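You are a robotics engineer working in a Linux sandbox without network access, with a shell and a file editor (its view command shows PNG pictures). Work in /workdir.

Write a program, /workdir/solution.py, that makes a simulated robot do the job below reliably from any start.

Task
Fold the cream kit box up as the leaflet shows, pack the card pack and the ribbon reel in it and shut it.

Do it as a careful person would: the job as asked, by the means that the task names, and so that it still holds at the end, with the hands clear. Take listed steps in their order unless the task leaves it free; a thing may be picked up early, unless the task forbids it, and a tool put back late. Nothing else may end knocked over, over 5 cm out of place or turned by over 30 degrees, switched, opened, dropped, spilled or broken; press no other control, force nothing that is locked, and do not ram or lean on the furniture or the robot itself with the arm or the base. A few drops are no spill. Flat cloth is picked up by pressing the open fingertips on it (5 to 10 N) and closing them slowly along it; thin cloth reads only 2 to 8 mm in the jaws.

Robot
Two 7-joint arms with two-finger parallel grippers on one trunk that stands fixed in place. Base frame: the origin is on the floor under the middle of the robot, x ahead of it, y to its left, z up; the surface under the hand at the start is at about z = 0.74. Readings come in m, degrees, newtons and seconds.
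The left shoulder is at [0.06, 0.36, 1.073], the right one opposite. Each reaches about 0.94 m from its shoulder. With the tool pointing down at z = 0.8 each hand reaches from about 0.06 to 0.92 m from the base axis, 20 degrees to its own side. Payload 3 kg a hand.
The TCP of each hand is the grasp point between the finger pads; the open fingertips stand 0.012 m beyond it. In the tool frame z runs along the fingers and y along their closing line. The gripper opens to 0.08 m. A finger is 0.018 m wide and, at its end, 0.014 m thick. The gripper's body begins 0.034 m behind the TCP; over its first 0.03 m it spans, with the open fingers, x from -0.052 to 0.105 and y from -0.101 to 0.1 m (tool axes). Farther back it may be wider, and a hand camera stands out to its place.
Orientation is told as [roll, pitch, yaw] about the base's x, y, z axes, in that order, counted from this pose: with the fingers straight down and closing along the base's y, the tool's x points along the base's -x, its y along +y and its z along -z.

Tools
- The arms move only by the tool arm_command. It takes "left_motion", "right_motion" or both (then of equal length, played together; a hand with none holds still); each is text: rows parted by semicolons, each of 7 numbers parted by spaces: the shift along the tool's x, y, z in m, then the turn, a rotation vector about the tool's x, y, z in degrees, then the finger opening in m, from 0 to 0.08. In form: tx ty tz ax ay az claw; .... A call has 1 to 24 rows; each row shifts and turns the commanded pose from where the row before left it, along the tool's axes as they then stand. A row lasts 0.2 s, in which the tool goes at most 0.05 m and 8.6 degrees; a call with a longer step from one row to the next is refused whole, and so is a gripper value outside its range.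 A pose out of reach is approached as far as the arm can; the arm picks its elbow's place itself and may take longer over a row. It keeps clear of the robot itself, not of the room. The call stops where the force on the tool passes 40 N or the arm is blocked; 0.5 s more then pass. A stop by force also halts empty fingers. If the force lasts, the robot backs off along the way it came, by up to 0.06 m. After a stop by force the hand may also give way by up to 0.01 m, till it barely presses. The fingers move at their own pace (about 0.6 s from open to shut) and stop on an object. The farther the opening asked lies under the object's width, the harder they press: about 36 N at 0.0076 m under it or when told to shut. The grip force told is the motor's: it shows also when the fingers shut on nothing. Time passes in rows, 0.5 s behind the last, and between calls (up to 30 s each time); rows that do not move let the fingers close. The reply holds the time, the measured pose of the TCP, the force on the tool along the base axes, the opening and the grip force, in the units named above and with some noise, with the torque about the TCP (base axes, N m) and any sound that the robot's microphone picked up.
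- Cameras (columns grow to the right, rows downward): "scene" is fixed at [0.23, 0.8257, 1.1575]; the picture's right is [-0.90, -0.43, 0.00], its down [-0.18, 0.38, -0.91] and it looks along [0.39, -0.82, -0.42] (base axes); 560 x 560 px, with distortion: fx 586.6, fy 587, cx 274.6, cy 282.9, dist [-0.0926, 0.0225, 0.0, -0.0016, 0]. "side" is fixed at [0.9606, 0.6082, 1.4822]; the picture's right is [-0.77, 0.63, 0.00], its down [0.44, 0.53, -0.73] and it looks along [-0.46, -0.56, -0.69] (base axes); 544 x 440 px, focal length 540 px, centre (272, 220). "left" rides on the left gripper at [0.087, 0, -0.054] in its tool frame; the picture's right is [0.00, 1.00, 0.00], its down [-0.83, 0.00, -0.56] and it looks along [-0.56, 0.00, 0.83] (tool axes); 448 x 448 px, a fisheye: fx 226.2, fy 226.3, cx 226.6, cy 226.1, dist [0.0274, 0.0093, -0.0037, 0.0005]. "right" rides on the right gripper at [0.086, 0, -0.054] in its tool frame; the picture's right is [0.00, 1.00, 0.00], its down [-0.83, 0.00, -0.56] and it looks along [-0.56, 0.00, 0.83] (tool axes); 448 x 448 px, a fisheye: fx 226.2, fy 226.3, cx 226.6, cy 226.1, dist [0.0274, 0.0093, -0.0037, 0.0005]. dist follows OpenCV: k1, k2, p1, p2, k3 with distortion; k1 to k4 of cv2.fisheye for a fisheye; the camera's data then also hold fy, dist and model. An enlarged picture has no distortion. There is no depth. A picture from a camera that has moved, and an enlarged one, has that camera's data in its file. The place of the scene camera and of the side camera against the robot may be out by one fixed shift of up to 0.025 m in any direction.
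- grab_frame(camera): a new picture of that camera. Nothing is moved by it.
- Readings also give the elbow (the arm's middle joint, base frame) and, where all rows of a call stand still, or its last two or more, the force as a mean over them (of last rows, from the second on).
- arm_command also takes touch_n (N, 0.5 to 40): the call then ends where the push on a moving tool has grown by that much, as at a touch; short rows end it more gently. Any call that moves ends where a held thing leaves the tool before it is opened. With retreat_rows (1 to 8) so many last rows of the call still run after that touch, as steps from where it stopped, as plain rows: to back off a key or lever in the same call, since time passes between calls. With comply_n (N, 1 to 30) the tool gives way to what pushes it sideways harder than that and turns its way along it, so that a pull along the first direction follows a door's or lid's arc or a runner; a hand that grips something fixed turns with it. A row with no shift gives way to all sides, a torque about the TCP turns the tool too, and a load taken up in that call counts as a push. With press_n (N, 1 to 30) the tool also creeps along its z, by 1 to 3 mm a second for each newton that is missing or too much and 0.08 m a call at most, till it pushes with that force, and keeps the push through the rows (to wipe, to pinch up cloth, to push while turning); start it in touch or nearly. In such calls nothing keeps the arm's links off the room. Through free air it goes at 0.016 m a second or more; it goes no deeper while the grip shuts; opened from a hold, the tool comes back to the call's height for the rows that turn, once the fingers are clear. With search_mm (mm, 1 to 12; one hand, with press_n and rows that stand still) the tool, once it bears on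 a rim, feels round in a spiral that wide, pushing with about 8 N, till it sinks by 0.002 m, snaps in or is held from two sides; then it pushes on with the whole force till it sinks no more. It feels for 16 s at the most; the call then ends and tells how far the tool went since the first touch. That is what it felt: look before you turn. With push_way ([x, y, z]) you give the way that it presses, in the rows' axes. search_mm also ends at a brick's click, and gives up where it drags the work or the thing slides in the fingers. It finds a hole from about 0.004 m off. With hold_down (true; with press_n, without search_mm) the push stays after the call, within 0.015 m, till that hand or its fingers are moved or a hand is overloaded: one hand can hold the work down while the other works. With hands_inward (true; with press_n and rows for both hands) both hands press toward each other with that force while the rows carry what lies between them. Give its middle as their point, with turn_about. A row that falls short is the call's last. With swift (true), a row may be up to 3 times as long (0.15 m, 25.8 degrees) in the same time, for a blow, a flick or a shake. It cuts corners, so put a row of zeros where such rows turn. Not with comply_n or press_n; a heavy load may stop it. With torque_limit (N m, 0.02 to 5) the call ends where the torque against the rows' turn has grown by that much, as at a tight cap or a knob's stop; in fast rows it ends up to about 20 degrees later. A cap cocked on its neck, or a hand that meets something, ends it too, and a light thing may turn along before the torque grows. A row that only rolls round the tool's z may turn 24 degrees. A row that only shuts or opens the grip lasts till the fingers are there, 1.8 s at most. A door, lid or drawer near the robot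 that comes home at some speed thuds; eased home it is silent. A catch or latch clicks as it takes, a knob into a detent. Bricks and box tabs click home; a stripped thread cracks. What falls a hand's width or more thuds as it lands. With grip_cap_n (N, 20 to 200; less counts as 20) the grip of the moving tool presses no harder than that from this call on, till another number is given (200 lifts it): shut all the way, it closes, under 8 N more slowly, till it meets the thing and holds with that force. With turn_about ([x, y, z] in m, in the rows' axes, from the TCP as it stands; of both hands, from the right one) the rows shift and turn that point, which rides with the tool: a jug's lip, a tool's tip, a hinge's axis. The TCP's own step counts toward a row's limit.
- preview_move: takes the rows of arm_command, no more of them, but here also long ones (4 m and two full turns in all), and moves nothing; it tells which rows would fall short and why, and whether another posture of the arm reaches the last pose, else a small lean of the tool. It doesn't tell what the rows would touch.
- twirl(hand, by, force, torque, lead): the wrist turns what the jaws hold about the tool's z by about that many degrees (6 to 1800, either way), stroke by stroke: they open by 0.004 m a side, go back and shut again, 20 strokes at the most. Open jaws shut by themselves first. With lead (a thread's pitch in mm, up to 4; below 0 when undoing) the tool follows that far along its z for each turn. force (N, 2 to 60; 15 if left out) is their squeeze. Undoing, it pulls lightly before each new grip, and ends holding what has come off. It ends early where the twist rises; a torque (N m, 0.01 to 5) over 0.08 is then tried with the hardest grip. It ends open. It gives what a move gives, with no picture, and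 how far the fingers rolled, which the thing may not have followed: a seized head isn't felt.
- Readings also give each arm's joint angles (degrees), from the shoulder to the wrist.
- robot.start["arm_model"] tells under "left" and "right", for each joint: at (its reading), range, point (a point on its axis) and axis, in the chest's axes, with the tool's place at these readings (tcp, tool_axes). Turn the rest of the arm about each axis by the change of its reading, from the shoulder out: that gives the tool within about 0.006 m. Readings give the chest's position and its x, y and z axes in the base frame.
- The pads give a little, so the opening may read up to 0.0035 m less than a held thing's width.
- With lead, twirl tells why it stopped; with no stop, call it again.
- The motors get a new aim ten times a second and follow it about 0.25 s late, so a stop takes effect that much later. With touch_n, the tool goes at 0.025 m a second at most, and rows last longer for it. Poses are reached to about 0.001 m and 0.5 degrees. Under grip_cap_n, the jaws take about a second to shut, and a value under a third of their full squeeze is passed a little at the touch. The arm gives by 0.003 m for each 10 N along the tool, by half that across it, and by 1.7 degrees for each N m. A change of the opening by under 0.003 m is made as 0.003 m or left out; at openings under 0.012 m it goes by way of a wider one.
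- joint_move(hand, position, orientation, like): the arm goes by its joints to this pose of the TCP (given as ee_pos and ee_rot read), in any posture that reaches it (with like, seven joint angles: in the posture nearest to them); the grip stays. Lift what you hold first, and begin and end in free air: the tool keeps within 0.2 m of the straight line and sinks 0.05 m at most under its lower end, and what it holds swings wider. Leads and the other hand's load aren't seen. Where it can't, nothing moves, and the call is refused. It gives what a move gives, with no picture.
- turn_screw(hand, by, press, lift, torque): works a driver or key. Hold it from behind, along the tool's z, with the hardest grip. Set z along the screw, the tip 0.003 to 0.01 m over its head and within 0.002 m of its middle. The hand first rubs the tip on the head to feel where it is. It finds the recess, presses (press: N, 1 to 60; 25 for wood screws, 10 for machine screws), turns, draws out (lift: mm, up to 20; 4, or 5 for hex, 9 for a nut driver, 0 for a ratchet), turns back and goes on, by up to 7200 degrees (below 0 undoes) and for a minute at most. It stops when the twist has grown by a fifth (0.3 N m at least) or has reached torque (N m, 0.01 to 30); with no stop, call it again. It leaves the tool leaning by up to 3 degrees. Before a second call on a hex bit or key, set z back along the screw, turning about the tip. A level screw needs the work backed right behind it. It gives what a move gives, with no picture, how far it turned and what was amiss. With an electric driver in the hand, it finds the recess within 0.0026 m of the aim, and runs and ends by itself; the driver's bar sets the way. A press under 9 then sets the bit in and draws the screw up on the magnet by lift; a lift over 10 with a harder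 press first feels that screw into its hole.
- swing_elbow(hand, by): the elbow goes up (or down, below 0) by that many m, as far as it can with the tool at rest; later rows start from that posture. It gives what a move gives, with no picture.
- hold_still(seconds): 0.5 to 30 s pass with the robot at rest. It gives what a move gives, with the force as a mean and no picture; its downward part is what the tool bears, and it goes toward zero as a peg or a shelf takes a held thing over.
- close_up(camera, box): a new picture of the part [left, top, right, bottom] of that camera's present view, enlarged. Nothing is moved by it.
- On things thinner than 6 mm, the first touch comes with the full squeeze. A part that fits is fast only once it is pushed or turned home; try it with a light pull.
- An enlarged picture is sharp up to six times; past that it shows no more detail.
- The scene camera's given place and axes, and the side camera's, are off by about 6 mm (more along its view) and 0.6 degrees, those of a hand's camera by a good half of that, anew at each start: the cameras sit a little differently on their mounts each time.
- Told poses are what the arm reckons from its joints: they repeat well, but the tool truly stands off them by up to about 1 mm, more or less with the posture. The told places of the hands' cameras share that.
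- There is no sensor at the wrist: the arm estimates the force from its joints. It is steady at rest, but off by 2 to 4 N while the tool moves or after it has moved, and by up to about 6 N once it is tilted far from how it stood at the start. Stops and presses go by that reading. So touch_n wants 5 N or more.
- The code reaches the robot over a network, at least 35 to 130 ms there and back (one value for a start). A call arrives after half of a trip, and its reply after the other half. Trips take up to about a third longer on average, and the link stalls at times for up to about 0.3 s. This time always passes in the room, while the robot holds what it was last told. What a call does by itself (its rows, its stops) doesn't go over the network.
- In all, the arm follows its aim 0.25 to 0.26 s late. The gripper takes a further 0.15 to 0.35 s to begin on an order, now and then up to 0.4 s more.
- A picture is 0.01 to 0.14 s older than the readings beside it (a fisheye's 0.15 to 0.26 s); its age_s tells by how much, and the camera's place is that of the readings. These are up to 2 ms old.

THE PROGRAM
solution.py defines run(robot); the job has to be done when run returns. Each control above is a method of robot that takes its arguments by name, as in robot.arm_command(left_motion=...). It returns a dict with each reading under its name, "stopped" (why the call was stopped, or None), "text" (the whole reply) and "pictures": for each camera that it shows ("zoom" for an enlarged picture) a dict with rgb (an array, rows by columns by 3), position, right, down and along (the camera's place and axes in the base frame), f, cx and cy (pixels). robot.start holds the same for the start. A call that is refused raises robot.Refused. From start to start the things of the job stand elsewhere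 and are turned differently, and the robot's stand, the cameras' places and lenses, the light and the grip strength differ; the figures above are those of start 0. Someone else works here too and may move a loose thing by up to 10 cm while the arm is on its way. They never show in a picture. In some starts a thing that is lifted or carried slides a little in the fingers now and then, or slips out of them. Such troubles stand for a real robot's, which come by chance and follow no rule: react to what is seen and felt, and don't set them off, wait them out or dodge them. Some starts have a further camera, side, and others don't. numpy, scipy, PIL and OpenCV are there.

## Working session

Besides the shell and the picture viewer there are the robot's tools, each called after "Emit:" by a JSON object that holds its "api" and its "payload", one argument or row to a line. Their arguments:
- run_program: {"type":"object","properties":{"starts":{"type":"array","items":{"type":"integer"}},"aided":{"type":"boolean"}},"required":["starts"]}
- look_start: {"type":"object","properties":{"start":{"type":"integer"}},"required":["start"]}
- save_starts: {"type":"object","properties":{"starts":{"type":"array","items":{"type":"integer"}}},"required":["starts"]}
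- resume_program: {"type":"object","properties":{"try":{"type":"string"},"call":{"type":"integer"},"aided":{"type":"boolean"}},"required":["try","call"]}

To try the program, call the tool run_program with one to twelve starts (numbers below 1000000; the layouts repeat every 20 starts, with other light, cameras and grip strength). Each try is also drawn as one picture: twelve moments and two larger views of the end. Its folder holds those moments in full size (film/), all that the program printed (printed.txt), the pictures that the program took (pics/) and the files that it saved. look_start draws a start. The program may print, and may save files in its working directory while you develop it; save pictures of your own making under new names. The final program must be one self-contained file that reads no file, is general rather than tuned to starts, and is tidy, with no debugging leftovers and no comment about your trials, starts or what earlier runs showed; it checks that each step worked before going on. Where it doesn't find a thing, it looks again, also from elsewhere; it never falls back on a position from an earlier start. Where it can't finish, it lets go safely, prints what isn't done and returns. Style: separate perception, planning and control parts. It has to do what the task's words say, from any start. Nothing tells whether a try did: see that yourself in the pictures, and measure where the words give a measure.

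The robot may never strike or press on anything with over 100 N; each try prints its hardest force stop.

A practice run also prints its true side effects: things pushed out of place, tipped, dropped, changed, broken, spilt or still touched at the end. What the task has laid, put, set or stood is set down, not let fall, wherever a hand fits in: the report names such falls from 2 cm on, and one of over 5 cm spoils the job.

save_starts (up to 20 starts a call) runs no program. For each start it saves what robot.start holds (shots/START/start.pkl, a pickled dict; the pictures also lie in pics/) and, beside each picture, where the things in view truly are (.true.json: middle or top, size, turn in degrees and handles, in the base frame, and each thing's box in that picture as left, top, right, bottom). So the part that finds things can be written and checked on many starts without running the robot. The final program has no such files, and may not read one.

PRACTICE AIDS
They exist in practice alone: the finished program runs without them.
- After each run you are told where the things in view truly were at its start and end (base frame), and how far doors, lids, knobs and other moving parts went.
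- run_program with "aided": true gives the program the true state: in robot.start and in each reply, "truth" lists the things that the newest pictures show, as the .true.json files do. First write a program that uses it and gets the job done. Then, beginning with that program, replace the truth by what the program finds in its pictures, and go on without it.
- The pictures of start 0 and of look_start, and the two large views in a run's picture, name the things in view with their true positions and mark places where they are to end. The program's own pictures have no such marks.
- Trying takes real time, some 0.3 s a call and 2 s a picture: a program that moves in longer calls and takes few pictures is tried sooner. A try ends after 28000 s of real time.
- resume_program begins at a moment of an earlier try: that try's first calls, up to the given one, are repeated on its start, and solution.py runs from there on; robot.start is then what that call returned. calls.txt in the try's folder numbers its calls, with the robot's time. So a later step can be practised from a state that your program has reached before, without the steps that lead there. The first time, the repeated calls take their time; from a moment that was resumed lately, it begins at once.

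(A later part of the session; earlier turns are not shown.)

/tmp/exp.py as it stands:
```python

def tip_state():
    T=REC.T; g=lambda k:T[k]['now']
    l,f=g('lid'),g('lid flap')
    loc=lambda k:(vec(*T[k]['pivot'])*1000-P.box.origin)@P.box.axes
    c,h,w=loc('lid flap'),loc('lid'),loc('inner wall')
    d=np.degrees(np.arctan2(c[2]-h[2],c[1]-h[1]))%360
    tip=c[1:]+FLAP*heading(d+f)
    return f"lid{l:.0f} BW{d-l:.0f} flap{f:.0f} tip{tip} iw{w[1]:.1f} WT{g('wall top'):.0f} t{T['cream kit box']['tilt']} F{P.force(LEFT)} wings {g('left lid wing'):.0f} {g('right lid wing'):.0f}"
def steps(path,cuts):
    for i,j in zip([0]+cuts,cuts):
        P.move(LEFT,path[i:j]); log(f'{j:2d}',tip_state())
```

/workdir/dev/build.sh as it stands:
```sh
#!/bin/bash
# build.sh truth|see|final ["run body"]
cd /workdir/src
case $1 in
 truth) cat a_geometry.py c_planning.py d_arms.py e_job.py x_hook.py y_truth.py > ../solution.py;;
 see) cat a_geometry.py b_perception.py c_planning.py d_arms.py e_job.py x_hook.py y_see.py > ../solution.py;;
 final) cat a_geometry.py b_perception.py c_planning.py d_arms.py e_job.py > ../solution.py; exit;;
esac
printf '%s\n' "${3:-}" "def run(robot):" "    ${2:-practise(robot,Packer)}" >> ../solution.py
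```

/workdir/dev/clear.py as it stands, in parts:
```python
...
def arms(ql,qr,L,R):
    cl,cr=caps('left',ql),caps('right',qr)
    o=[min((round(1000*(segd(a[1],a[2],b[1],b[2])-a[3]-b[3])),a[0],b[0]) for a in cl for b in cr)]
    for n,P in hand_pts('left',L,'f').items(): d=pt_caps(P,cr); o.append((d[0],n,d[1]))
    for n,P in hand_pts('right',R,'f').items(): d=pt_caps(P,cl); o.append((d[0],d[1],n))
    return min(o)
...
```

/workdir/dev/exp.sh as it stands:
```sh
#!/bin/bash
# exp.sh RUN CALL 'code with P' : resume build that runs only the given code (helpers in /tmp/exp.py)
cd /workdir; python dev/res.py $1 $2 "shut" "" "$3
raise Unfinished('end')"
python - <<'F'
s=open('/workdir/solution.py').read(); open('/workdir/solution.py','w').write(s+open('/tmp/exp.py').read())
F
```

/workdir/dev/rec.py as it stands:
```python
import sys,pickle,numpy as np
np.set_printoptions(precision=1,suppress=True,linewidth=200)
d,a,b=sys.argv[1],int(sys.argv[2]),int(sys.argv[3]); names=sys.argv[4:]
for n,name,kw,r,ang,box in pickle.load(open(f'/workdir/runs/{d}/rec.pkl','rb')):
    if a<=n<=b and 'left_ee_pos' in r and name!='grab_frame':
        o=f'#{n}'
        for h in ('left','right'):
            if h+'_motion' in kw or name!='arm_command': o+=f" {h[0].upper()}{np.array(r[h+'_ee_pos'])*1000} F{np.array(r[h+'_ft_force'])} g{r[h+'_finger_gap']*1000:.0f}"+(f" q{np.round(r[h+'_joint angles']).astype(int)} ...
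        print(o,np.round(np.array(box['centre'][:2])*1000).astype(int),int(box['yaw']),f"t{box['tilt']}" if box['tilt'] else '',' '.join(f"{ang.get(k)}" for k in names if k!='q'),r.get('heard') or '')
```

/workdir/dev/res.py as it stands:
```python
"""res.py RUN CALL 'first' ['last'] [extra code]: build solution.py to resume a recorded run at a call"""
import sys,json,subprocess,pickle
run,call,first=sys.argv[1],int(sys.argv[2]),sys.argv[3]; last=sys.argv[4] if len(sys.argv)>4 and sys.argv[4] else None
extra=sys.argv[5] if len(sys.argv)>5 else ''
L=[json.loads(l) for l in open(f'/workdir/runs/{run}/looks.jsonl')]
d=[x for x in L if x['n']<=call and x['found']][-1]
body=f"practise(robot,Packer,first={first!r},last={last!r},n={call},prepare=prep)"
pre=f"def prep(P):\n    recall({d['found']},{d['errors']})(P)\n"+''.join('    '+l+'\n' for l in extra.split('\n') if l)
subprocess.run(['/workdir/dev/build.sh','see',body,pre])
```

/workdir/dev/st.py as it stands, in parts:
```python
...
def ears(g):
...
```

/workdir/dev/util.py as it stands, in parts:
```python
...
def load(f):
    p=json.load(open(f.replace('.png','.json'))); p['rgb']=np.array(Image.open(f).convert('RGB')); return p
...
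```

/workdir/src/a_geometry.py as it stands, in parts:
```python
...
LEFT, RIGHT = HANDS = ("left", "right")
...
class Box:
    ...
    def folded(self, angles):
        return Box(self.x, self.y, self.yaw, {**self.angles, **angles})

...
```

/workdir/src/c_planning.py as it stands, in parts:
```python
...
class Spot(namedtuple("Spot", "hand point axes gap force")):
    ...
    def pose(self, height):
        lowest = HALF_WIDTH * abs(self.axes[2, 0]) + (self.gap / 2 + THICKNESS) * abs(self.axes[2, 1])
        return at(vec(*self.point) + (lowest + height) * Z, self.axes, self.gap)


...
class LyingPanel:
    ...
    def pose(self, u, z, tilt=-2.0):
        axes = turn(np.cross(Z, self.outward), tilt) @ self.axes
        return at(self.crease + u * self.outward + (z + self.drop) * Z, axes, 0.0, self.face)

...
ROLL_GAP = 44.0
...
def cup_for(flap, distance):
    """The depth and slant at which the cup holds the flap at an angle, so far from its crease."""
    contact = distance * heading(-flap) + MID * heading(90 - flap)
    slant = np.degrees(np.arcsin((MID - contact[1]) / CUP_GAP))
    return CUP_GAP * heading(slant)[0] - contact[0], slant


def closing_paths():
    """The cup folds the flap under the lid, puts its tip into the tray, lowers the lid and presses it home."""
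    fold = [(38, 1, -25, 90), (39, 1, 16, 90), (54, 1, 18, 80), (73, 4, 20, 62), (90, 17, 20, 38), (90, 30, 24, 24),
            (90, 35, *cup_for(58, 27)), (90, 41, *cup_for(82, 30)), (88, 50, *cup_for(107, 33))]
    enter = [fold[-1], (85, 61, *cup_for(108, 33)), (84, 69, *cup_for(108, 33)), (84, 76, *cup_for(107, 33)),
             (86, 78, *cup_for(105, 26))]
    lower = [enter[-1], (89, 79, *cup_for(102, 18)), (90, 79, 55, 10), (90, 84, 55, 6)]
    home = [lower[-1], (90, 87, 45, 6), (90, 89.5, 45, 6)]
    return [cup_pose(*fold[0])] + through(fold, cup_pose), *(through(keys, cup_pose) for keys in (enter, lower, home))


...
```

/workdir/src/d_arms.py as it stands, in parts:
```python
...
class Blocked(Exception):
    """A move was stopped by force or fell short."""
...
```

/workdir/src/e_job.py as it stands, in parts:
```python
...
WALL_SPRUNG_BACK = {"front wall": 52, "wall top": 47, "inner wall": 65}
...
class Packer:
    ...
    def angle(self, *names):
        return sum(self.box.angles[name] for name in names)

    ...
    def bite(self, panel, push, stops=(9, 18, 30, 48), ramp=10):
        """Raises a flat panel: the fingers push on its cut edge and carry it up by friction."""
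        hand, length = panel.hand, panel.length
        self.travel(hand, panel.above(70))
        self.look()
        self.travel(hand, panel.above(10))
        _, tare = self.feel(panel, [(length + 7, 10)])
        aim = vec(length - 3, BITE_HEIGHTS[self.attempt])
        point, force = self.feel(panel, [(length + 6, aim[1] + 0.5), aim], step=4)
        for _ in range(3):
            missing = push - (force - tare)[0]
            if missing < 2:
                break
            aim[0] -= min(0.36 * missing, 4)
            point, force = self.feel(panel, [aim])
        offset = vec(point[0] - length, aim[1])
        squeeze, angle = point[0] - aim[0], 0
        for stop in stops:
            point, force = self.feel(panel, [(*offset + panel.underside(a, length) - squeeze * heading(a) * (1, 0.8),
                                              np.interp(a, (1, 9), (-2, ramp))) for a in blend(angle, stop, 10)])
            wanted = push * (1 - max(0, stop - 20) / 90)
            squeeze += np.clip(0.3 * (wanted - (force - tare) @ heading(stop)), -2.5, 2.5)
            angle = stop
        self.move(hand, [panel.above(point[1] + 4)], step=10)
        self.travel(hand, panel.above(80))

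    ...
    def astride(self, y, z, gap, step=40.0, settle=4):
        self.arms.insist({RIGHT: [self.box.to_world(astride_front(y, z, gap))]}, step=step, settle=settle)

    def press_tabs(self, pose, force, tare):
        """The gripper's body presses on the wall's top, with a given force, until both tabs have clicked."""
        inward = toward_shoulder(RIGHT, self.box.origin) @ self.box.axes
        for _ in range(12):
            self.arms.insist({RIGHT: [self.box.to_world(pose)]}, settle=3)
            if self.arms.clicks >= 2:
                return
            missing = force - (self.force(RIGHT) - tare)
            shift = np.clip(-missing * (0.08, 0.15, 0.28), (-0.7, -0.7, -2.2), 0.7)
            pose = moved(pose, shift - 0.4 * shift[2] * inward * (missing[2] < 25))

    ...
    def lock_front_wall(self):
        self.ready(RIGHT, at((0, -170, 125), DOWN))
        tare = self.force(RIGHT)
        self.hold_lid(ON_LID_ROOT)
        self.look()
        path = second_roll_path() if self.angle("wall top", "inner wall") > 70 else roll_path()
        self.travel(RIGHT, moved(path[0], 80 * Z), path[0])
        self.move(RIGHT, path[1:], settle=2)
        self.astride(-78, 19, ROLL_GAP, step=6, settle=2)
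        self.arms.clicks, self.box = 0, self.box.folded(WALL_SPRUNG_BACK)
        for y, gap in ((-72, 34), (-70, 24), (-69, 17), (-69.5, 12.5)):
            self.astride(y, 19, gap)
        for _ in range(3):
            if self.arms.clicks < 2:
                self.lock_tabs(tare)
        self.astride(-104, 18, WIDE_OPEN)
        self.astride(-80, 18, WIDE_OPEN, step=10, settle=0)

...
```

Emit:
{"api": "resume_program", "payload": {
  "try": "084_start8",
  "call": 501,
  "aided": true
}}

```text
start 8: the program ran to its end; ended at 1063 s after 27 calls; force stops 0; side effects: kitbox lid is still touched; picture: runs/088_start8/film.png
truly, at the start (base frame, m): cream kit box middle [0.398, 0.003, 0.741], turned 12.0 degrees; card pack middle [0.353, -0.31, 0.756], turned -81.0 degrees; cream kit box inside top [0.398, 0.005, 0.743], turned 12.0 degrees; ribbon reel middle [0.482, -0.296, 0.756], turned -84.0 degrees; cream kit box right side middle [0.509, 0.026, 0.741], turned to -0.0 degrees (shut 90.0, open 0.0); cream kit box right back ear middle [0.49, 0.116, 0.741], turned to 0.0 degrees (shut 90.0, open 0.0); cream kit box back wall middle [0.379, 0.094, 0.741], turned to -0.0 degrees (shut 90.0, open 0.0); cream kit box right front ear middle [0.528, -0.065, 0.741], turned to -0.0 degrees (shut 90.0, open 0.0); cream kit box right lid wing middle [0.461, 0.204, 0.741], turned to 0.0 degrees (shut 90.0, open 0.0); cream kit box front wall middle [0.417, -0.088, 0.741], turned to -0.0 degrees (shut 90.0, open 0.0); cream kit box lid middle [0.362, 0.18, 0.741], turned to -0.0 degrees (shut 90.0, open 0.0); cream kit box wall top middle [0.423, -0.118, 0.741], turned to -0.0 degrees (shut 90.0, open 0.0); leaflet middle [0.75, 0.063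, 0.873], turned -86.0 degrees; cream kit box left side middle [0.287, -0.02, 0.741], turned to -0.0 degrees (shut 90.0, open 0.0); cream kit box inner wall middle [0.429, -0.147, 0.741], turned to -0.0 degrees (shut 90.0, open 0.0); cream kit box left back ear middle [0.269, 0.071, 0.741], turned to 0.0 degrees (shut 90.0, open 0.0)
truly, at the end (base frame, m): cream kit box middle [0.464, 0.123, 0.741], turned -4.0 degrees; card pack middle [0.49, 0.124, 0.751], turned -4.0 degrees; ribbon reel middle [0.42, 0.123, 0.751], turned -86.0 degrees; cream kit box wall top middle [0.46, 0.059, 0.794], turned to 90.9 degrees (shut 90.0, open 0.0); cream kit box lid flap middle [0.459, 0.048, 0.792], turned to 38.8 degrees (shut 90.0, open 0.0); cream kit box front wall middle [0.46, 0.056, 0.768], turned to 89.5 degrees (shut 90.0, open 0.0); cream kit box right lid wing middle [0.547, 0.117, 0.78], turned to 87.9 degrees (shut 90.0, open 0.0); cream kit box lid middle [0.465, 0.127, 0.799], turned to 84.9 degrees (shut 90.0, open 0.0); cream kit box right side middle [0.551, 0.116, 0.768], turned to 89.3 degrees (shut 90.0, open 0.0); cream kit box left side middle [0.378, 0.129, 0.768], turned to 89.3 degrees (shut 90.0, open 0.0); cream kit box left lid wing middle [0.382, 0.129, 0.78], turned to 89.5 degrees (shut 90.0, open 0.0); cream kit box back wall middle [0.469, 0.189, 0.768], turned to 90.5 degrees (shut 90.0, open 0.0); cream kit box left back ear middle [0.412, 0.19, 0.768], turned to 90.0 degrees (shut 90.0, open 0.0); leaflet middle [0.75, 0.063, 0.873], turned -86.0 degrees; goods board middle [0.423, -0.302, 0.744], turned -84.0 degrees
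truly, parts that move: cream kit box right side turns from 90 (shut) to 0 (open) degrees: -0 at the start, -0 to 89.3 on the way, 89.3 at the end; cream kit box right back ear turns from 90 (shut) to 0 (open) degrees: 0 at the start, 0 to 90 on the way, 90 at the end; cream kit box back wall turns from 90 (shut) to 0 (open) degrees: -0 at the start, -0 to 90.5 on the way, 90.5 at the end; cream kit box right front ear turns from 90 (shut) to 0 (open) degrees: -0 at the start, -0 to -0 on the way, -0 at the end; cream kit box right lid wing turns from 90 (shut) to 0 (open) degrees: 0 at the start, 0 to 87.9 on the way, 87.9 at the end; cream kit box front wall turns from 90 (shut) to 0 (open) degrees: -0 at the start, -0 to 89.5 on the way, 89.5 at the end; cream kit box lid turns from 90 (shut) to 0 (open) degrees: -0 at the start, -0 to 84.9 on the way, 84.9 at the end; cream kit box wall top turns from 90 (shut) to 0 (open) degrees: -0 at the start, -0 to 90.9 on the way, 90.9 at the end
```

```bash
cd /workdir; d=$(ls -d runs/* | tail -1); echo $d; cut -c1-200 $d/log.txt | head -16
```

```text
runs/088_start8
  #505 PARK (455.2,99.5,6.6) FW=90 WT=89 IW=91 BW=50 L=38 F=56 ns=89 nfe=90 nbe=86 nw=91 fs=88 ffe=90 fbe=85 fw=88 s0.91 err[ 0.2 -0.2 -0.2]  
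 5 lid47 BW59 flap57 tip[ 17.8 177.4] iw-58.4 WT91 t0 F[0.  1.9 0.8] wings 90 88
10 lid50 BW74 flap56 tip[-30.3 153.4] iw-58.5 WT91 t0 F[1.6 2.8 1.1] wings 90 88
15 lid60 BW84 flap56 tip[-66.9 111.9] iw-58.5 WT91 t0 F[0.9 2.1 1.5] wings 90 88
20 lid70 BW85 flap53 tip[-71.5  84.3] iw-51.0 WT91 t0 F[3.4 1.9 3. ] wings 90 88
25 lid72 BW88 flap52 tip[-75.6  71.3] iw-50.0 WT91 t0 F[0.8 1.1 4.1] wings 90 88
30 lid67 BW84 flap53 tip[-65.9  95.1] iw-49.0 WT91 t0 F[ 0.9 -0.6  0.5] wings 90 88
35 lid67 BW84 flap63 tip[-59.3  87.4] iw-46.0 WT91 t0 F[1.4 0.4 1.1] wings 90 88
40 lid70 BW84 flap63 tip[-49.9  80.2] iw-34.3 WT91 t0 F[ 0.7 -0.4  2. ] wings 90 88
 6 lid76 BW86 flap63 tip[-49.1  60.9] iw-30.5 WT91 t0 F[1.5 0.8 3.7] wings 90 88
11 lid80 BW86 flap62 tip[-48.7  48.6] iw-29.5 WT91 t0 F[0.5 1.2 3.6] wings 90 88
16 lid81 BW89 flap56 tip[-53.   42.9] iw-29.5 WT91 t0 F[1.  1.1 2.6] wings 90 88
15 lid85 BW90 flap39 tip[-69.   39.1] iw-36.3 WT91 t0 F[-0.   3.2  6.8] wings 90 88
FAIL #527 Unfinished('end') ['prep:1823'] 
   (464.4,122.7,-4.1) FW=90 WT=91 IW=88 BW=90 L=85 F=39 ns=89 nbe=90 nw=90 fs=89 fbe=90 fw=88 
   [29.5, 26.2, 2.1, 122.7, 9.3, 41.0, 30.7] [42.3, 24.0, 13.7, 139.3, 72.9, 8.5, -114.1] [-0.4, 3.2, 6.8] [1.9, 0.1, -0.2]
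```

```bash
cd /workdir; python dev/rec.py 088_start8 506 522 "wall top" "back wall" lid "lid flap" | cut -c1-170; python - <<'E'
import pickle
for n,name,kw,r,ang,box in pickle.load(open('/workdir/runs/088_start8/rec.pkl','rb')):
    if 511<=n<=522 and 'right_ee_pos' in r: print(n,r['right_ee_pos'],r['right_ft_force'])
E
```

```text
#506 R[357.3  15.6 871.3] F[-0.3 -1.   1.7] g80 [455 100] 7  90.9 48.8 40.0 56.5 
#507 R[357.5  15.7 871.3] F[-0.5 -0.7  1.7] g80 [455 100] 7  90.9 48.8 40.0 56.5 
#508 R[356.9  15.4 816.8] F[ 3.4 -0.5  0.5] g80 [455 100] 7  90.9 48.8 40.0 56.5 
#509 R[356.9  15.3 810.8] F[ 2.4 -1.9 -1.5] g80 [455 100] 7  90.9 48.8 40.0 56.5 
#510 R[355.6  13.7 805.9] F[2.4 0.2 6.6] g80 [455 100] 7  90.9 48.7 40.0 56.5 
#511 R[355.7  13.7 804.6] F[-1.6 -1.  20.5] g80 [455 100] 7  90.9 48.7 40.0 56.5 
#514 L[467.8 381.5 952.1] F[2.2 0.8 0.6] g68 [455 100] 7  90.9 48.7 40.0 56.5 
#515 L[488.4 219.8 902.7] F[1.1 2.3 1.1] g68 [455 100] 7  90.9 48.1 47.0 56.6 
#516 L[496.1 164.7 913.4] F[-0.2  1.9  0.8] g68 [455 100] 7  90.9 59.2 47.4 57.1 
#517 L[503.8 104.2 904. ] F[1.3 3.  1.1] g68 [456 100] 7  90.9 73.8 50.3 56.5 
#518 L[507.5  66.2 880.6] F[0.7 2.2 1.5] g68 [456 100] 7  90.9 84.2 59.5 56.4 
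#519 L[510.2  48.  861.8] F[3.2 2.3 3. ] g68 [464 107] -5  90.9 85.5 70.2 52.7 
#520 L[511.1  42.3 849.9] F[0.7 1.2 4.1] g68 [464 108] -6  90.9 88.8 72.1 52.2 
#521 L[507.5  77.8 852.8] F[ 1.  -0.5  0.5] g68 [464 109] -6  90.9 84.4 67.1 52.9 
#522 L[506.2  82.4 848.7] F[1.3 0.6 1.1] g68 [464 112] -6  90.9 84.5 67.3 62.6 
511 [0.3557, 0.0137, 0.8046] [-1.6, -1.0, 20.5]
514 [0.3559, 0.0139, 0.8046] [-0.8, -1.6, 20.0]
515 [0.3559, 0.014, 0.8046] [-1.2, -2.3, 20.1]
516 [0.3561, 0.014, 0.8044] [-1.6, -2.7, 21.4]
517 [0.3562, 0.014, 0.8044] [-1.6, -2.7, 21.6]
518 [0.3562, 0.0141, 0.8044] [-1.1, -2.9, 21.6]
519 [0.3545, 0.0135, 0.7815] [0.8, -0.2, 0.1]
520 [0.3548, 0.0131, 0.781] [1.8, -0.2, -0.5]
521 [0.3548, 0.0131, 0.7811] [1.9, -0.3, -0.5]
522 [0.3548, 0.0131, 0.7811] [1.9, -0.3, -0.5]
```

```bash
cd /workdir; dev/exp.sh 084_start8 474 "fold,enter,lower,home=closing_paths()
for dy in (0,-2,-4,-6,3):
    S=ON_FRONT_CORNER._replace(point=(-107,-68+dy,RIM+0.5))
    P.ready(RIGHT, S.pose(62)); P.hold(S)
    P.ready(LEFT, at((CUP_X, 280, 200), DOWN, CUP_GAP)); P.travel(LEFT, at((CUP_X, 250, 170), fold[0].axes), fold[0])
    log(dy,P.box.from_world(P.arms.pose(RIGHT)).position,P.force(RIGHT),REC.true_box().place)
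    P.move(LEFT,fold[1:26],settle=2); P.arms.wait(3); log('   ',P.box.from_world(P.arms.pose(RIGHT)).position,P.force(RIGHT),REC.true_box().place,REC.T['cream kit box']['tilt'])
    P.travel(LEFT,*fold[25::-1]); P.park(); P.inspect({})"
```

```text
(no output)
```

Emit:
{"api": "resume_program", "payload": {
  "try": "084_start8",
  "call": 474,
  "aided": true
}}

```text
start 8: the program ran to its end; ended at 1185 s after 103 calls; force stops 1, the hardest at 40 N; side effects: none; picture: runs/089_start8/film.png
truly, at the start (base frame, m): cream kit box middle [0.398, 0.003, 0.741], turned 12.0 degrees; card pack middle [0.353, -0.31, 0.756], turned -81.0 degrees; cream kit box inside top [0.398, 0.005, 0.743], turned 12.0 degrees; ribbon reel middle [0.482, -0.296, 0.756], turned -84.0 degrees; cream kit box right side middle [0.509, 0.026, 0.741], turned to -0.0 degrees (shut 90.0, open 0.0); cream kit box right back ear middle [0.49, 0.116, 0.741], turned to 0.0 degrees (shut 90.0, open 0.0); cream kit box back wall middle [0.379, 0.094, 0.741], turned to -0.0 degrees (shut 90.0, open 0.0); cream kit box right front ear middle [0.528, -0.065, 0.741], turned to -0.0 degrees (shut 90.0, open 0.0); cream kit box right lid wing middle [0.461, 0.204, 0.741], turned to 0.0 degrees (shut 90.0, open 0.0); cream kit box front wall middle [0.417, -0.088, 0.741], turned to -0.0 degrees (shut 90.0, open 0.0); cream kit box lid middle [0.362, 0.18, 0.741], turned to -0.0 degrees (shut 90.0, open 0.0); cream kit box wall top middle [0.423, -0.118, 0.741], turned to -0.0 degrees (shut 90.0, open 0.0); leaflet middle [0.75, 0.063, 0.873], turned -86.0 degrees; cream kit box left side middle [0.287, -0.02, 0.741], turned to -0.0 degrees (shut 90.0, open 0.0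); cream kit box inner wall middle [0.429, -0.147, 0.741], turned to -0.0 degrees (shut 90.0, open 0.0); cream kit box left back ear middle [0.269, 0.071, 0.741], turned to 0.0 degrees (shut 90.0, open 0.0)
truly, at the end (base frame, m): cream kit box middle [0.474, 0.087, 0.741], turned 4.0 degrees; card pack middle [0.499, 0.092, 0.751], turned 4.0 degrees; cream kit box inside top [0.474, 0.089, 0.743], turned 4.0 degrees; ribbon reel middle [0.431, 0.085, 0.751], turned -79.0 degrees; cream kit box lid flap middle [0.461, 0.271, 0.892], turned to 44.4 degrees (shut 90.0, open 0.0); cream kit box wall top middle [0.478, 0.024, 0.795], turned to 81.6 degrees (shut 90.0, open 0.0); cream kit box front wall middle [0.479, 0.02, 0.768], turned to 89.5 degrees (shut 90.0, open 0.0); cream kit box inner wall middle [0.478, 0.027, 0.769], turned to 97.5 degrees (shut 90.0, open 0.0); cream kit box right front ear middle [0.536, 0.028, 0.769], turned to 89.6 degrees (shut 90.0, open 0.0); cream kit box left front ear middle [0.421, 0.02, 0.768], turned to 89.6 degrees (shut 90.0, open 0.0); cream kit box lid middle [0.464, 0.233, 0.823], turned to 10.6 degrees (shut 90.0, open 0.0); cream kit box left lid wing middle [0.383, 0.215, 0.838], turned to 90.5 degrees (shut 90.0, open 0.0); cream kit box right lid wing middle [0.547, 0.226, 0.838], turned to 87.7 degrees (shut 90.0, open 0.0); cream kit box right side middle [0.561, 0.093, 0.768], turned to 88.8 degrees (shut 90.0, open 0.0); cream kit box left side middle [0.387, 0.081, 0.768], turned to 89.1 degrees (shut 90.0, open 0.0); cream kit box left back ear middle [0.412, 0.148, 0.768], turned to 87.0 degrees (shut 90.0, open 0.0)
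truly, parts that move: cream kit box right side turns from 90 (shut) to 0 (open) degrees: -0 at the start, -0 to 143.1 on the way, 88.8 at the end; cream kit box right back ear turns from 90 (shut) to 0 (open) degrees: 0 at the start, -14.4 to 144.5 on the way, 90 at the end; cream kit box back wall turns from 90 (shut) to 0 (open) degrees: -0 at the start, -1.3 to 88.7 on the way, 39.8 at the end; cream kit box right front ear turns from 90 (shut) to 0 (open) degrees: -0 at the start, -14.2 to 143.3 on the way, 89.6 at the end; cream kit box right lid wing turns from 90 (shut) to 0 (open) degrees: 0 at the start, 0 to 147.4 on the way, 87.7 at the end; cream kit box front wall turns from 90 (shut) to 0 (open) degrees: -0 at the start, -0.3 to 90.5 on the way, 89.5 at the end; cream kit box lid turns from 90 (shut) to 0 (open) degrees: -0 at the start, -1.6 to 30.6 on the way, 10.6 at the end; cream kit box wall top turns from 90 (shut) to 0 (open) degrees: -0 at the start, -0 to 98.1 on the way, 81.6 at the end
```

```bash
cd /workdir; d=$(ls -d runs/* | tail -1); echo $d; cut -c1-200 $d/log.txt | head -18
```

```text
runs/089_start8
0 [-108.5  -73.    64.6] [-3.4 -2.7 22.2] [467.6  87.4   5.7]
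    [-108.   -72.9   64.4] [-2.1 -2.4 21.1] [471.1  61.5   5.8] 1
  #499 PARK (468.5,87.2,5.3) FW=90 WT=89 IW=91 BW=42 F=49 ns=89 nfe=90 nbe=86 nw=91 fs=88 ffe=90 fbe=85 fw=88 s0.76 err[-0.3  0.2 -0.1]  
-2 [-107.6  -74.8   63.9] [-2.9 -2.9 20.9] [469.3  87.3   5.4]
    [-107.3  -74.9   63.9] [-1.9 -2.9 20.3] [472.5  60.7   5.3] 0
  #519 PARK (470.0,86.4,4.7)  s0.76 err[-0.1 -0.3 -0.3]  
-4 [-107.9  -77.3   62.5] [-5.1 -1.3 22.5] [470.5  87.3   4.9]
    [-107.1  -77.6   62.3] [-4.9 -1.1 22.9] [473.5  60.9   4.9] 0
  #538 PARK (471.8,87.1,4.6)  s0.75 err[ 0.2 -0.4 -0.2]  
-6 [-107.5  -79.3   61.1] [-1.9 -3.3 22.9] [472.3  87.8   4.8]
    [-107.1  -79.4   60.9] [-0.8 -3.5 24.3] [475.1  61.2   4.6] 0
  #557 PARK (473.5,87.3,4.2)  s0.77 err[ 0.4 -0.2 -0. ]  
3 [-106.9  -69.6   65.7] [-2.9 -1.3 21.2] [473.7  87.6   4.4]
    [-106.5  -70.1   65.5] [-2.4 -1.8 21.9] [476.   60.6   4.2] 1
  #576 PARK (474.0,86.8,3.8)  s0.79 err[ 0.  -0.2 -0.2]  
FAIL #576 Unfinished('end') ['prep:1825'] 
   (474.0,87.0,4.0) FW=90 WT=82 IW=98 BW=40 L=11 F=44 ns=89 nfe=90 nbe=87 nw=90 fs=89 ffe=90 fbe=90 fw=88 
   [6.8, -15.7, -0.7, 153.8, -0.1, 42.2, -59.8] [50.5, 12.1, -11.7, 129.2, 3.8, 38.8, -58.2] [2.5, 0.7, 1.2] [1.2, -0.8, 2.3]
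```

```bash
cd /workdir; dev/exp.sh 084_start8 501 "P.box=P.box.folded(LID_SPRUNG_BACK); P.inspect(P.stages()[-1].usual)
P.ready(RIGHT, ON_FRONT_CORNER.pose(62)); P.hold(ON_FRONT_CORNER); P.look()
fold,enter,lower,home=closing_paths()
keys=[(38,36,20,70),(55,42,20,55),(74,48,20,36),(86,54,20,22),(88,54,*cup_for(62,27)),(88,53,*cup_for(84,30)),(87,55,*cup_for(107,33)),(85, 61, *cup_for(108, 33))]
P.ready(LEFT, at((CUP_X, 280, 200), DOWN, CUP_GAP)); P.travel(LEFT,cup_pose(*keys[0]))
steps(through(keys,cup_pose),[15,20,25,30,35]); steps(enter[5:],[5,10,15]); steps(lower,[15])"
```

```text
(no output)
```

Emit:
{"api": "resume_program", "payload": {
  "try": "084_start8",
  "call": 501,
  "aided": true
}}

```text
start 8: the program ran to its end; ended at 1059 s after 24 calls; force stops 0; side effects: kitbox front is still touched; kitbox roll is still touched; kitbox lid is still touched; picture: runs/090_start8/film.png
truly, at the start (base frame, m): cream kit box middle [0.398, 0.003, 0.741], turned 12.0 degrees; card pack middle [0.353, -0.31, 0.756], turned -81.0 degrees; cream kit box inside top [0.398, 0.005, 0.743], turned 12.0 degrees; ribbon reel middle [0.482, -0.296, 0.756], turned -84.0 degrees; cream kit box right side middle [0.509, 0.026, 0.741], turned to -0.0 degrees (shut 90.0, open 0.0); cream kit box right back ear middle [0.49, 0.116, 0.741], turned to 0.0 degrees (shut 90.0, open 0.0); cream kit box back wall middle [0.379, 0.094, 0.741], turned to -0.0 degrees (shut 90.0, open 0.0); cream kit box right front ear middle [0.528, -0.065, 0.741], turned to -0.0 degrees (shut 90.0, open 0.0); cream kit box right lid wing middle [0.461, 0.204, 0.741], turned to 0.0 degrees (shut 90.0, open 0.0); cream kit box front wall middle [0.417, -0.088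, 0.741], turned to -0.0 degrees (shut 90.0, open 0.0); cream kit box lid middle [0.362, 0.18, 0.741], turned to -0.0 degrees (shut 90.0, open 0.0); cream kit box wall top middle [0.423, -0.118, 0.741], turned to -0.0 degrees (shut 90.0, open 0.0); leaflet middle [0.75, 0.063, 0.873], turned -86.0 degrees; cream kit box left side middle [0.287, -0.02, 0.741], turned to -0.0 degrees (shut 90.0, open 0.0); cream kit box inner wall middle [0.429, -0.147, 0.741], turned to -0.0 degrees (shut 90.0, open 0.0); cream kit box left back ear middle [0.269, 0.071, 0.741], turned to 0.0 degrees (shut 90.0, open 0.0)
truly, at the end (base frame, m): cream kit box middle [0.455, 0.101, 0.741], turned 7.0 degrees; card pack middle [0.48, 0.108, 0.751], turned 7.0 degrees; cream kit box inside top [0.455, 0.102, 0.743], turned 7.0 degrees; ribbon reel middle [0.412, 0.096, 0.751], turned -76.0 degrees; cream kit box wall top middle [0.463, 0.038, 0.794], turned to 90.9 degrees (shut 90.0, open 0.0); cream kit box lid flap middle [0.462, 0.046, 0.78], turned to 90.1 degrees (shut 90.0, open 0.0); cream kit box right lid wing middle [0.537, 0.114, 0.779], turned to 87.9 degrees (shut 90.0, open 0.0); cream kit box lid middle [0.454, 0.108, 0.798], turned to 89.0 degrees (shut 90.0, open 0.0); cream kit box front wall middle [0.464, 0.034, 0.768], turned to 89.5 degrees (shut 90.0, open 0.0); cream kit box right side middle [0.541, 0.112, 0.768], turned to 89.3 degrees (shut 90.0, open 0.0); cream kit box left side middle [0.369, 0.09, 0.768], turned to 89.3 degrees (shut 90.0, open 0.0); cream kit box left lid wing middle [0.373, 0.093, 0.779], turned to 89.0 degrees (shut 90.0, open 0.0); cream kit box back wall middle [0.446, 0.168, 0.768], turned to 87.3 degrees (shut 90.0, open 0.0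); cream kit box left back ear middle [0.39, 0.156, 0.768], turned to 89.4 degrees (shut 90.0, open 0.0); leaflet middle [0.75, 0.063, 0.873], turned -86.0 degrees; goods board middle [0.423, -0.302, 0.744], turned -84.0 degrees
truly, parts that move: cream kit box right side turns from 90 (shut) to 0 (open) degrees: -0 at the start, -0 to 89.3 on the way, 89.3 at the end; cream kit box right back ear turns from 90 (shut) to 0 (open) degrees: 0 at the start, 0 to 89.4 on the way, 89.4 at the end; cream kit box back wall turns from 90 (shut) to 0 (open) degrees: -0 at the start, -0 to 87.3 on the way, 87.3 at the end; cream kit box right front ear turns from 90 (shut) to 0 (open) degrees: -0 at the start, -0 to -0 on the way, -0 at the end; cream kit box right lid wing turns from 90 (shut) to 0 (open) degrees: 0 at the start, 0 to 87.9 on the way, 87.9 at the end; cream kit box front wall turns from 90 (shut) to 0 (open) degrees: -0 at the start, -0 to 89.5 on the way, 89.5 at the end; cream kit box lid turns from 90 (shut) to 0 (open) degrees: -0 at the start, -0 to 89 on the way, 89 at the end; cream kit box wall top turns from 90 (shut) to 0 (open) degrees: -0 at the start, -0 to 90.9 on the way, 90.9 at the end
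```

```bash
cd /workdir; d=$(ls -d runs/* | tail -1); echo $d; cut -c1-200 $d/log.txt | head -11
```

```text
runs/090_start8
  #505 PARK (455.2,99.5,6.6) FW=90 WT=89 IW=91 BW=50 L=38 F=56 ns=89 nfe=90 nbe=86 nw=91 fs=88 ffe=90 fbe=85 fw=88 s0.91 err[ 0.2 -0.2 -0.2]  
15 lid58 BW84 flap56 tip[-66.6 115.7] iw-58.9 WT91 t0 F[1.2 2.4 1.1] wings 90 88
20 lid62 BW83 flap55 tip[-68.2 108.6] iw-58.9 WT91 t0 F[1.5 0.  4.3] wings 90 88
25 lid63 BW83 flap69 tip[-63.8  97.4] iw-58.9 WT91 t0 F[ 2.6 -0.2  3.3] wings 90 88
30 lid64 BW83 flap97 tip[-48.7  81. ] iw-58.9 WT91 t0 F[ 2.4 -2.5  4.5] wings 90 88
35 lid67 BW84 flap101 tip[-47.6  71.9] iw-58.9 WT91 t0 F[ 2.3 -0.9  3.5] wings 89 88
 5 lid72 BW85 flap105 tip[-46.6  58.1] iw-58.9 WT91 t0 F[ 1.7 -0.9  3.4] wings 89 88
10 lid78 BW86 flap104 tip[-47.3  43.7] iw-57.9 WT91 t0 F[ 1.7 -0.7  3.3] wings 89 88
15 lid79 BW86 flap99 tip[-51.3  40.9] iw-57.9 WT91 t0 F[0.8 0.9 4.2] wings 89 88
15 lid89 BW87 flap90 tip[-54.7  17.8] iw-57.9 WT91 t0 F[1.2 0.3 2.6] wings 89 88
FAIL #524 Unfinished('end') ['prep:1823'] 
```

```bash
cd /workdir; python - <<'E'
s=open('src/c_planning.py').read()
old=s[s.index("def closing_paths"):s.index("    lower = [enter[-1]")]
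new='''def closing_paths(lid):
    """The cup folds the flap under the lid, puts its tip into the tray, lowers the lid and presses it home.

    A lid that is bent already is drawn farther forward first, so that its wings clear the ears.
    """
    if lid < 20:
        fold = [(38, 1, -25, 90), (39, 1, 16, 90), (54, 1, 18, 80), (73, 4, 20, 62), (90, 17, 20, 38), (90, 30, 24, 24),
                (90, 35, *cup_for(58, 27)), (90, 41, *cup_for(82, 30)), (88, 50, *cup_for(107, 33))]
    else:
        fold = [(36, 14, 20, 80), (38, 36, 20, 70), (55, 42, 20, 55), (74, 48, 20, 36), (86, 54, 20, 22),
                (88, 54, *cup_for(62, 27)), (88, 53, *cup_for(84, 30)), (87, 55, *cup_for(107, 33))]
    enter = [fold[-1], (85, 61, *cup_for(108, 33)), (84, 69, *cup_for(108, 33)), (84, 76, *cup_for(107, 33)),
             (86, 78, *cup_for(105, 26))]
'''
open('src/c_planning.py','w').write(s.replace(old,new))
s=open('src/e_job.py').read()
s=s.replace("closing_paths()",'closing_paths(self.angle("lid"))')
open('src/e_job.py','w').write(s)
E
python dev/rec.py 084_start1 234 280 "front wall" "wall top" "inner wall" | cut -c1-170
```

```text
#234 L[485.2 243.7 757.7] F[ 0.4 -1.6 14.3] g80 [484  91] -1  46.9 4.7 28.0 
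#235 L[485.2 243.7 757.6] F[ 1.4 -2.6 25.4] g80 [484  91] -1  46.9 4.7 28.0 
#238 R[479.1 -87.3 791.1] F[ 0.3 -1.5  1. ] g44 [484  91] -1  46.9 4.7 28.0 
#239 R[483.3  33.2 813.5] F[-0.7  0.4  3.1] g44 [484  91] -1  90.5 17.6 75.4 
#240 R[482.9  36.5 770.9] F[1.1 2.2 1.3] g44 [484  91] -1  90.2 14.8 128.1 
#241 R[482.7  38.8 770.4] F[ 1.8  6.4 -0.6] g36 [484  91] -1  90.3 17.2 128.7 
#242 R[482.1  37.5 769.4] F[ 0.  -2.4  0.4] g30 [484  89] -1  90.4 22.8 128.4 
#243 R[482.7  38.2 770.5] F[ 0.2 -1.1 -0.6] g55 [484  90] -1  71.2 12.6 91.5 
#244 R[482.9  38.  779.9] F[-0.3  0.1 -0.3] g55 [484  91] -1 t3 66.6 12.7 90.6 
#245 R[482.3  37.5 855.9] F[ 0.3  0.3 -0.2] g55 [484  91] -1  51.3 11.3 72.7 
#246 L[485.3 243.3 767.2] F[ 0.1  0.4 -0.9] g80 [484  91] -1  51.3 11.3 72.7 
#247 L[485.7 261.4 854.6] F[-0.5  0.7 -1. ] g80 [484  91] -1  51.3 11.3 72.7 
#248 L[487.2 298.3 961.8] F[-0.9 -0.3  0. ] g80 R[482.2   4.6 911.5] F[ 0.6  0.9 -0.2] g55 [484  91] -1  51.3 11.3 72.7 
#249 L[487.4 298.  961.7] F[-0.7 -0.9  0.6] g80 R[482.    4.7 911.5] F[ 0.6  0.5 -0.4] g55 [484  91] -1  51.3 11.3 72.7 
#250 L[487.5 297.9 961.6] F[-0.6  0.1  0.5] g80 R[482.1   4.6 911.4] F[ 0.2  0.8 -0.3] g55 [484  91] -1  51.3 11.3 72.7 
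#251 L[488.4 321.5 961.7] F[-0.6 -1.4  0.5] g80 R[481.4 -18.4 911.7] F[ 0.8  0.1 -0.3] g80 [484  91] -1  51.3 11.3 72.7 
#252 L[488.5 321.4 961.7] F[-0.3 -0.5  0. ] g80 R[481.5 -18.5 911.7] F[ 0.9  0.  -0.5] g80 [484  91] -1  51.3 11.3 72.7 
#255 R[478.9 -77.6 876.9] F[1.5 0.7 0.2] g80 [484  91] -1  51.3 11.3 72.7 
#256 L[487.7 312.2 901.5] F[ 0.8 -0.3  1. ] g80 [484  91] -1  51.3 11.3 72.7 
#257 L[486.6 244.  819.6] F[ 0.  -0.3  1. ] g80 [484  91] -1  51.3 11.3 72.7 
#258 L[486.8 243.3 766.6] F[ 0.6 -0.3 -0.5] g80 [484  91] -1  51.3 11.3 72.7 
#259 L[486.6 243.1 760.8] F[0.2 0.6 1.2] g80 [484  91] -1  51.3 11.3 72.7 
#260 L[485.8 243.9 757.6] F[ 0.   0.  14.1] g80 [484  91] -1  51.3 11.3 72.7 
#261 L[485.8 243.9 757.5] F[ 1.  -1.1 25.2] g80 [484  91] -1  51.3 11.3 72.7 
#264 R[481.3  15.3 791.6] F[ 2.1 -1.4  1.8] g80 [484  91] -1  51.4 11.3 72.6 
#265 R[482.9  43.4 797.4] F[1.8 0.  0.4] g50 [484  93] -1 t2 80.4 -2.1 115.6 
#266 R[483.1  42.  788.4] F[-8.4  0.3 37. ] g47 [485  93] -1 t1 82.1 -1.4 121.0 
#267 R[483.2  42.  788.2] F[-7.4 -3.1 36.2] g47 [485  93] -1 t1 82.5 -4.5 124.2 
#268 R[483.   41.6 788.1] F[-5.9  2.6 34.9] g47 [485  93] -1 t1 82.4 -4.5 124.6 
#269 R[483.2  40.5 788. ] F[-4.4  7.8 33. ] g47 [485  93] -1 t2 82.1 -4.0 124.6 
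#270 R[483.2  39.5 787.7] F[-0.3 12.8 30.5] g47 [485  92] -1 t3 81.8 -2.7 124.2 
#271 R[483.5  38.7 787.8] F[-2.1 13.5 32.5] g47 [485  92] -1 t3 81.4 -2.1 124.1 
#272 L[486.2 244.4 757.5] F[ 0.3 -1.2 24.3] g80 R[483.7  37.6 787.8] F[-2.5  9.1 34.7] g47 [485  92] -1 t3 80.4 -1.4 124.1 
#273 R[483.7  37.5 787.8] F[-1.9  9.4 39.9] g47 [485  92] -1 t3 80.3 -1.4 124.1 
#274 R[484.2  38.2 788.2] F[1.4 0.4 3.1] g46 [486  91] -1  79.9 -6.7 127.5 
#275 R[484.1  38.1 788.3] F[ 0.8 -2.2 -0.6] g72 [485  91] -1 t1 64.4 1.2 88.8 
#276 R[484.7  37.5 797.2] F[ 1.4  0.1 -0.3] g72 [486  91] -1 t4 62.4 1.6 84.8 
#277 R[484.3  37.4 853.8] F[ 1.2 -0.5 -1.1] g72 [486  91] -1  51.3 1.7 73.7 
#278 L[486.6 244.4 766.9] F[ 0.3  0.4 -2.1] g80 [485  91] -1  51.3 1.7 73.7 
#279 L[487.  262.1 854.5] F[-0.6 -0.5 -0.5] g80 [485  91] -1  51.3 1.7 73.7 
#280 L[487.6 298.4 961.2] F[ 0.4  1.  -0.6] g80 R[482.3   4.9 911.5] F[0.6 0.2 0. ] g72 [485  91] -1  51.3 1.7 73.7 
```

```bash
cd /workdir; python dev/rec.py 084_start1 294 320 "front wall" "wall top" "inner wall" | cut -c1-110; echo; python dev/rec.py 084_start1 410 440 "front wall" "wall top" "inner wall" | cut -c1-110
```

```text
#295 R[483.6  14.6 791.8] F[ 1.6 -0.7  2.1] g80 [486  91] -1  48.9 1.2 73.9 
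#296 R[484.   42.3 797.5] F[ 1.8 -0.9 -0.4] g51 [486  93] -1 t1 79.1 3.8 105.8 
#297 R[484.2  42.9 776.8] F[2.7 1.2 0.3] g43 [486  93] -1 t1 84.2 -0.7 128.3 
#298 R[484.1  42.4 775.5] F[ 2.1 12.8  6.6] g42 [486  93] -1 t1 84.7 0.1 128.8 
#299 R[483.7  42.5 773.9] F[ 2.4 11.2  4.2] g41 [486  93] -1 t1 85.5 0.5 130.1 
#300 R[483.1  40.3 772.3] F[ 2.  14.1  0.7] g40 [485  91] -1 t2 86.3 0.8 131.6 
#301 R[482.4  38.6 770.3] F[ 1.5 17.3 -0.2] g38 [485  89] -1 t2 87.2 1.0 133.8 
#302 R[481.5  36.5 769.5] F[ 1.5 20.   0.7] g36 [484  87] -1 t2 88.2 2.3 135.9 
#303 R[481.6  35.9 768.6] F[ 0.7 20.4 -0.1] g36 [484  87] -1 t3 88.3 2.8 135.9 
#304 L[485.2 239.5 757.6] F[  0.3 -13.1  25.2] g80 R[481.7  35.8 768.4] F[ 0.8 20.  -0.2] g36 [484  87] -1 t3 
#305 R[481.8  35.6 767.5] F[ 0.1 20.3  0.2] g36 [484  87] -1 t3 88.5 2.9 136.2 
#306 R[481.9  35.5 767.3] F[-0.7 17.2  2.6] g36 [484  87] -1 t3 88.6 2.9 136.6 
#307 R[481.9  35.5 767.2] F[-1.2 14.7  7.7] g36 [484  87] -1 t3 88.6 2.8 136.9 
#308 R[481.9  35.4 767.2] F[ 1.  15.4 12. ] g36 [484  87] -1 t3 88.7 2.7 137.1 
#309 R[481.9  35.4 767.1] F[-1.1 11.6 13.8] g35 [484  87] -1 t3 88.7 2.4 137.4 
#310 R[481.9  35.4 767. ] F[ 0.4 12.5 19.7] g35 [484  87] -1 t3 88.8 2.3 137.6 
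#311 R[481.9  35.4 767. ] F[ 2.9  9.9 23.9] g35 [484  87] -1 t3 88.8 2.3 137.7 
#312 R[481.9  35.4 767. ] F[ 1.1  9.9 24.3] g35 [484  87] -1 t3 88.9 2.0 138.0 
#313 R[481.9  35.5 767. ] F[ 0.3  8.8 30.2] g35 [484  87] -1 t3 88.9 1.8 138.2 
#314 R[481.9  35.5 767. ] F[-4.8  4.8 29.4] g35 [484  87] -1 t3 88.9 1.6 138.4 
#315 R[482.   35.5 767. ] F[-3.2  5.4 29.9] g35 [484  87] -1 t3 89.0 1.3 138.8 
#316 R[482.   35.5 767. ] F[ 0.2  5.4 22.4] g34 [484  87] -1 t3 89.7 -1.7 142.6 
#317 R[481.6  35.1 767.4] F[ 1.8 19.3 -1.5] g34 [484  87] -1 t3 89.8 -0.9 142.9 
#318 R[481.7  33.6 767.4] F[-1.6 17.7  0. ] g30 [484  87] -1 t3 90.5 5.3 142.7 
#319 R[481.7  33.5 767.3] F[-1.7 16.3  2.6] g30 [484  87] -1 t3 90.5 5.7 142.6 
#320 R[481.7  33.5 767.2] F[-4.3 11.5  8.5] g30 [484  87] -1 t3 90.5 6.0 142.4 

#410 R[482.   40.  797.4] F[ 0.1 -0.8  0.4] g44 [484  89] -1 t2 83.7 38.5 84.3 
#411 R[482.   34.5 771. ] F[ 0.8  0.1 -1.3] g44 [484  89] -1  87.4 44.8 102.5 
#412 R[482.3  35.2 770.9] F[ 1.6  0.6 -1.1] g34 [484  89] -1 t1 88.2 45.0 108.2 
#413 R[482.6  32.1 771. ] F[0.3 1.1 0.3] g25 [484  89] -1  89.1 46.1 114.3 
#414 R[482.5  30.  771.1] F[ 0.4  1.6 -0.8] g17 [484  89] -1  90.0 48.7 119.9 
#415 R[482.4  28.  770.8] F[ 0.2  2.5 -0.5] g13 [484  89] -1  90.5 52.3 122.1 
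#416 R[482.4  27.  770.1] F[1.9 3.1 0.1] g9 [484  89] -1  90.5 58.5 120.9 
#417 L[484.6 241.5 757.6] F[ 1.4 -3.1 26.4] g80 R[482.3  27.  770.1] F[1.6 2.8 0.1] g9 [484  89] -1  90.5 59.4
#418 R[482.4  26.7 768.6] F[0.4 3.5 4. ] g9 [484  89] -1  90.5 59.6 119.8 
#419 R[482.4  26.7 768.6] F[-0.8  2.5  8.1] g9 [484  89] -1  90.5 59.7 119.7 
#420 R[482.4  26.7 768.5] F[ 0.   2.9 11.7] g9 [484  89] -1  90.5 59.9 119.6 
#421 R[482.4  26.7 768.5] F[ 0.8  3.6 15. ] g9 [484  89] -1  90.5 60.2 119.3 
#422 R[482.4  26.7 768.4] F[ 0.   2.5 21.4] g9 [484  89] -1  90.5 60.6 118.9 
#423 R[482.4  26.6 768.2] F[ 1.5  3.9 22.2] g9 [484  89] -1  90.4 61.0 118.6 
#424 R[482.   26.8 766.4] F[ 1.   3.4 24.2] g9 [484  89] -1 t1 90.4 61.3 118.2 
#425 R[482.1  26.4 765.4] F[ 0.9  4.5 23.2] g9 [484  89] -1 t1 90.4 61.7 117.9 
#426 R[482.1  26.4 765.2] F[ 2.6  5.6 24. ] g9 [484  89] -1 t1 90.4 62.0 117.6 
#427 R[482.   26.4 765.1] F[ 3.   3.2 26.7] g9 [484  89] -1 t1 90.4 62.6 117.1 
#428 R[482.   26.4 765. ] F[ 3.   3.3 26.7] g9 [484  89] -1 t1 90.3 63.1 116.6 
#429 R[482.   26.4 764.9] F[ 0.   0.5 30. ] g9 [484  89] -1 t1 90.3 64.0 115.8 
#430 R[482.1  26.  768.9] F[ 0.4  3.3 -0.5] g12 [484  89] -1 t1 90.3 61.4 117.2 
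#431 R[482.3  25.  766.9] F[ 0.8  5.1 -1.9] g13 [484  89] -1  90.4 61.1 118.5 
#432 R[482.3  24.7 765.6] F[1.4 5.1 1. ] g13 [484  89] -1  90.4 61.0 118.5 
#433 R[482.4  24.9 765.3] F[0.1 3.6 5.1] g13 [484  89] -1  90.4 61.1 118.4 
#434 R[482.5  24.9 765.3] F[-0.8  5.1  9.2] g13 [484  89] -1  90.4 61.1 118.4 
#435 R[482.6  24.9 765.2] F[ 0.   5.6 12.8] g12 [484  89] -1  90.4 61.8 117.8 
#436 R[482.4  24.8 764.7] F[ 3.   7.8 15.3] g13 [484  89] -1 t1 90.2 64.3 115.4 
#437 R[482.4  24.9 764.3] F[ 1.8  7.2 19.2] g12 [484  89] -1 t1 90.0 68.9 111.1 
#438 R[482.7  24.8 763.7] F[ 1.7  9.2 22.4] g12 [484  89] -1 t1 89.7 75.8 104.4 
#439 R[482.4  24.9 763. ] F[ 3.6  8.2 25.5] g12 [484  89] -1 t1 89.6 81.8 98.6 click, click
#440 R[481.9  26.3 769.1] F[ 0.   2.  -1.3] g12 [484  89] -1 t2 89.6 81.2 98.6 
```

```bash
cd /workdir; python - <<'E'
s=open('src/e_job.py').read()
old=s[s.index("        self.astride(-78, 19, ROLL_GAP"):s.index("        for _ in range(3):\n            if self.arms.clicks < 2:")]
new='''        self.astride(-78, 32, ROLL_GAP, step=6, settle=2)
        self.arms.clicks, self.box = 0, self.box.folded(WALL_SPRUNG_BACK)
        self.pinch_walls()
'''
s=s.replace(old,new)
s=s.replace('''    def press_tabs(self''','''    def pinch_walls(self):
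        """Closes the jaws round both walls in steps, so that the hand stays centred if they stall.

        The inner fingertip keeps to the inner wall's face: on its cut edge it would jam.
        """
        self.astride(-72, 31, 34)
        for _ in range(10):
            gap = max(self.arms.pose(RIGHT).gap - 6, 12.5)
            self.astride(-68, 11 + 0.6 * gap, gap)
            if gap == 12.5:
                return
        raise Blocked("the inner wall does not give way")

    def press_tabs(self''')
open('src/e_job.py','w').write(s)
E
python dev/res.py 084_start1 227 roll roll
```

```text
(no output)
```

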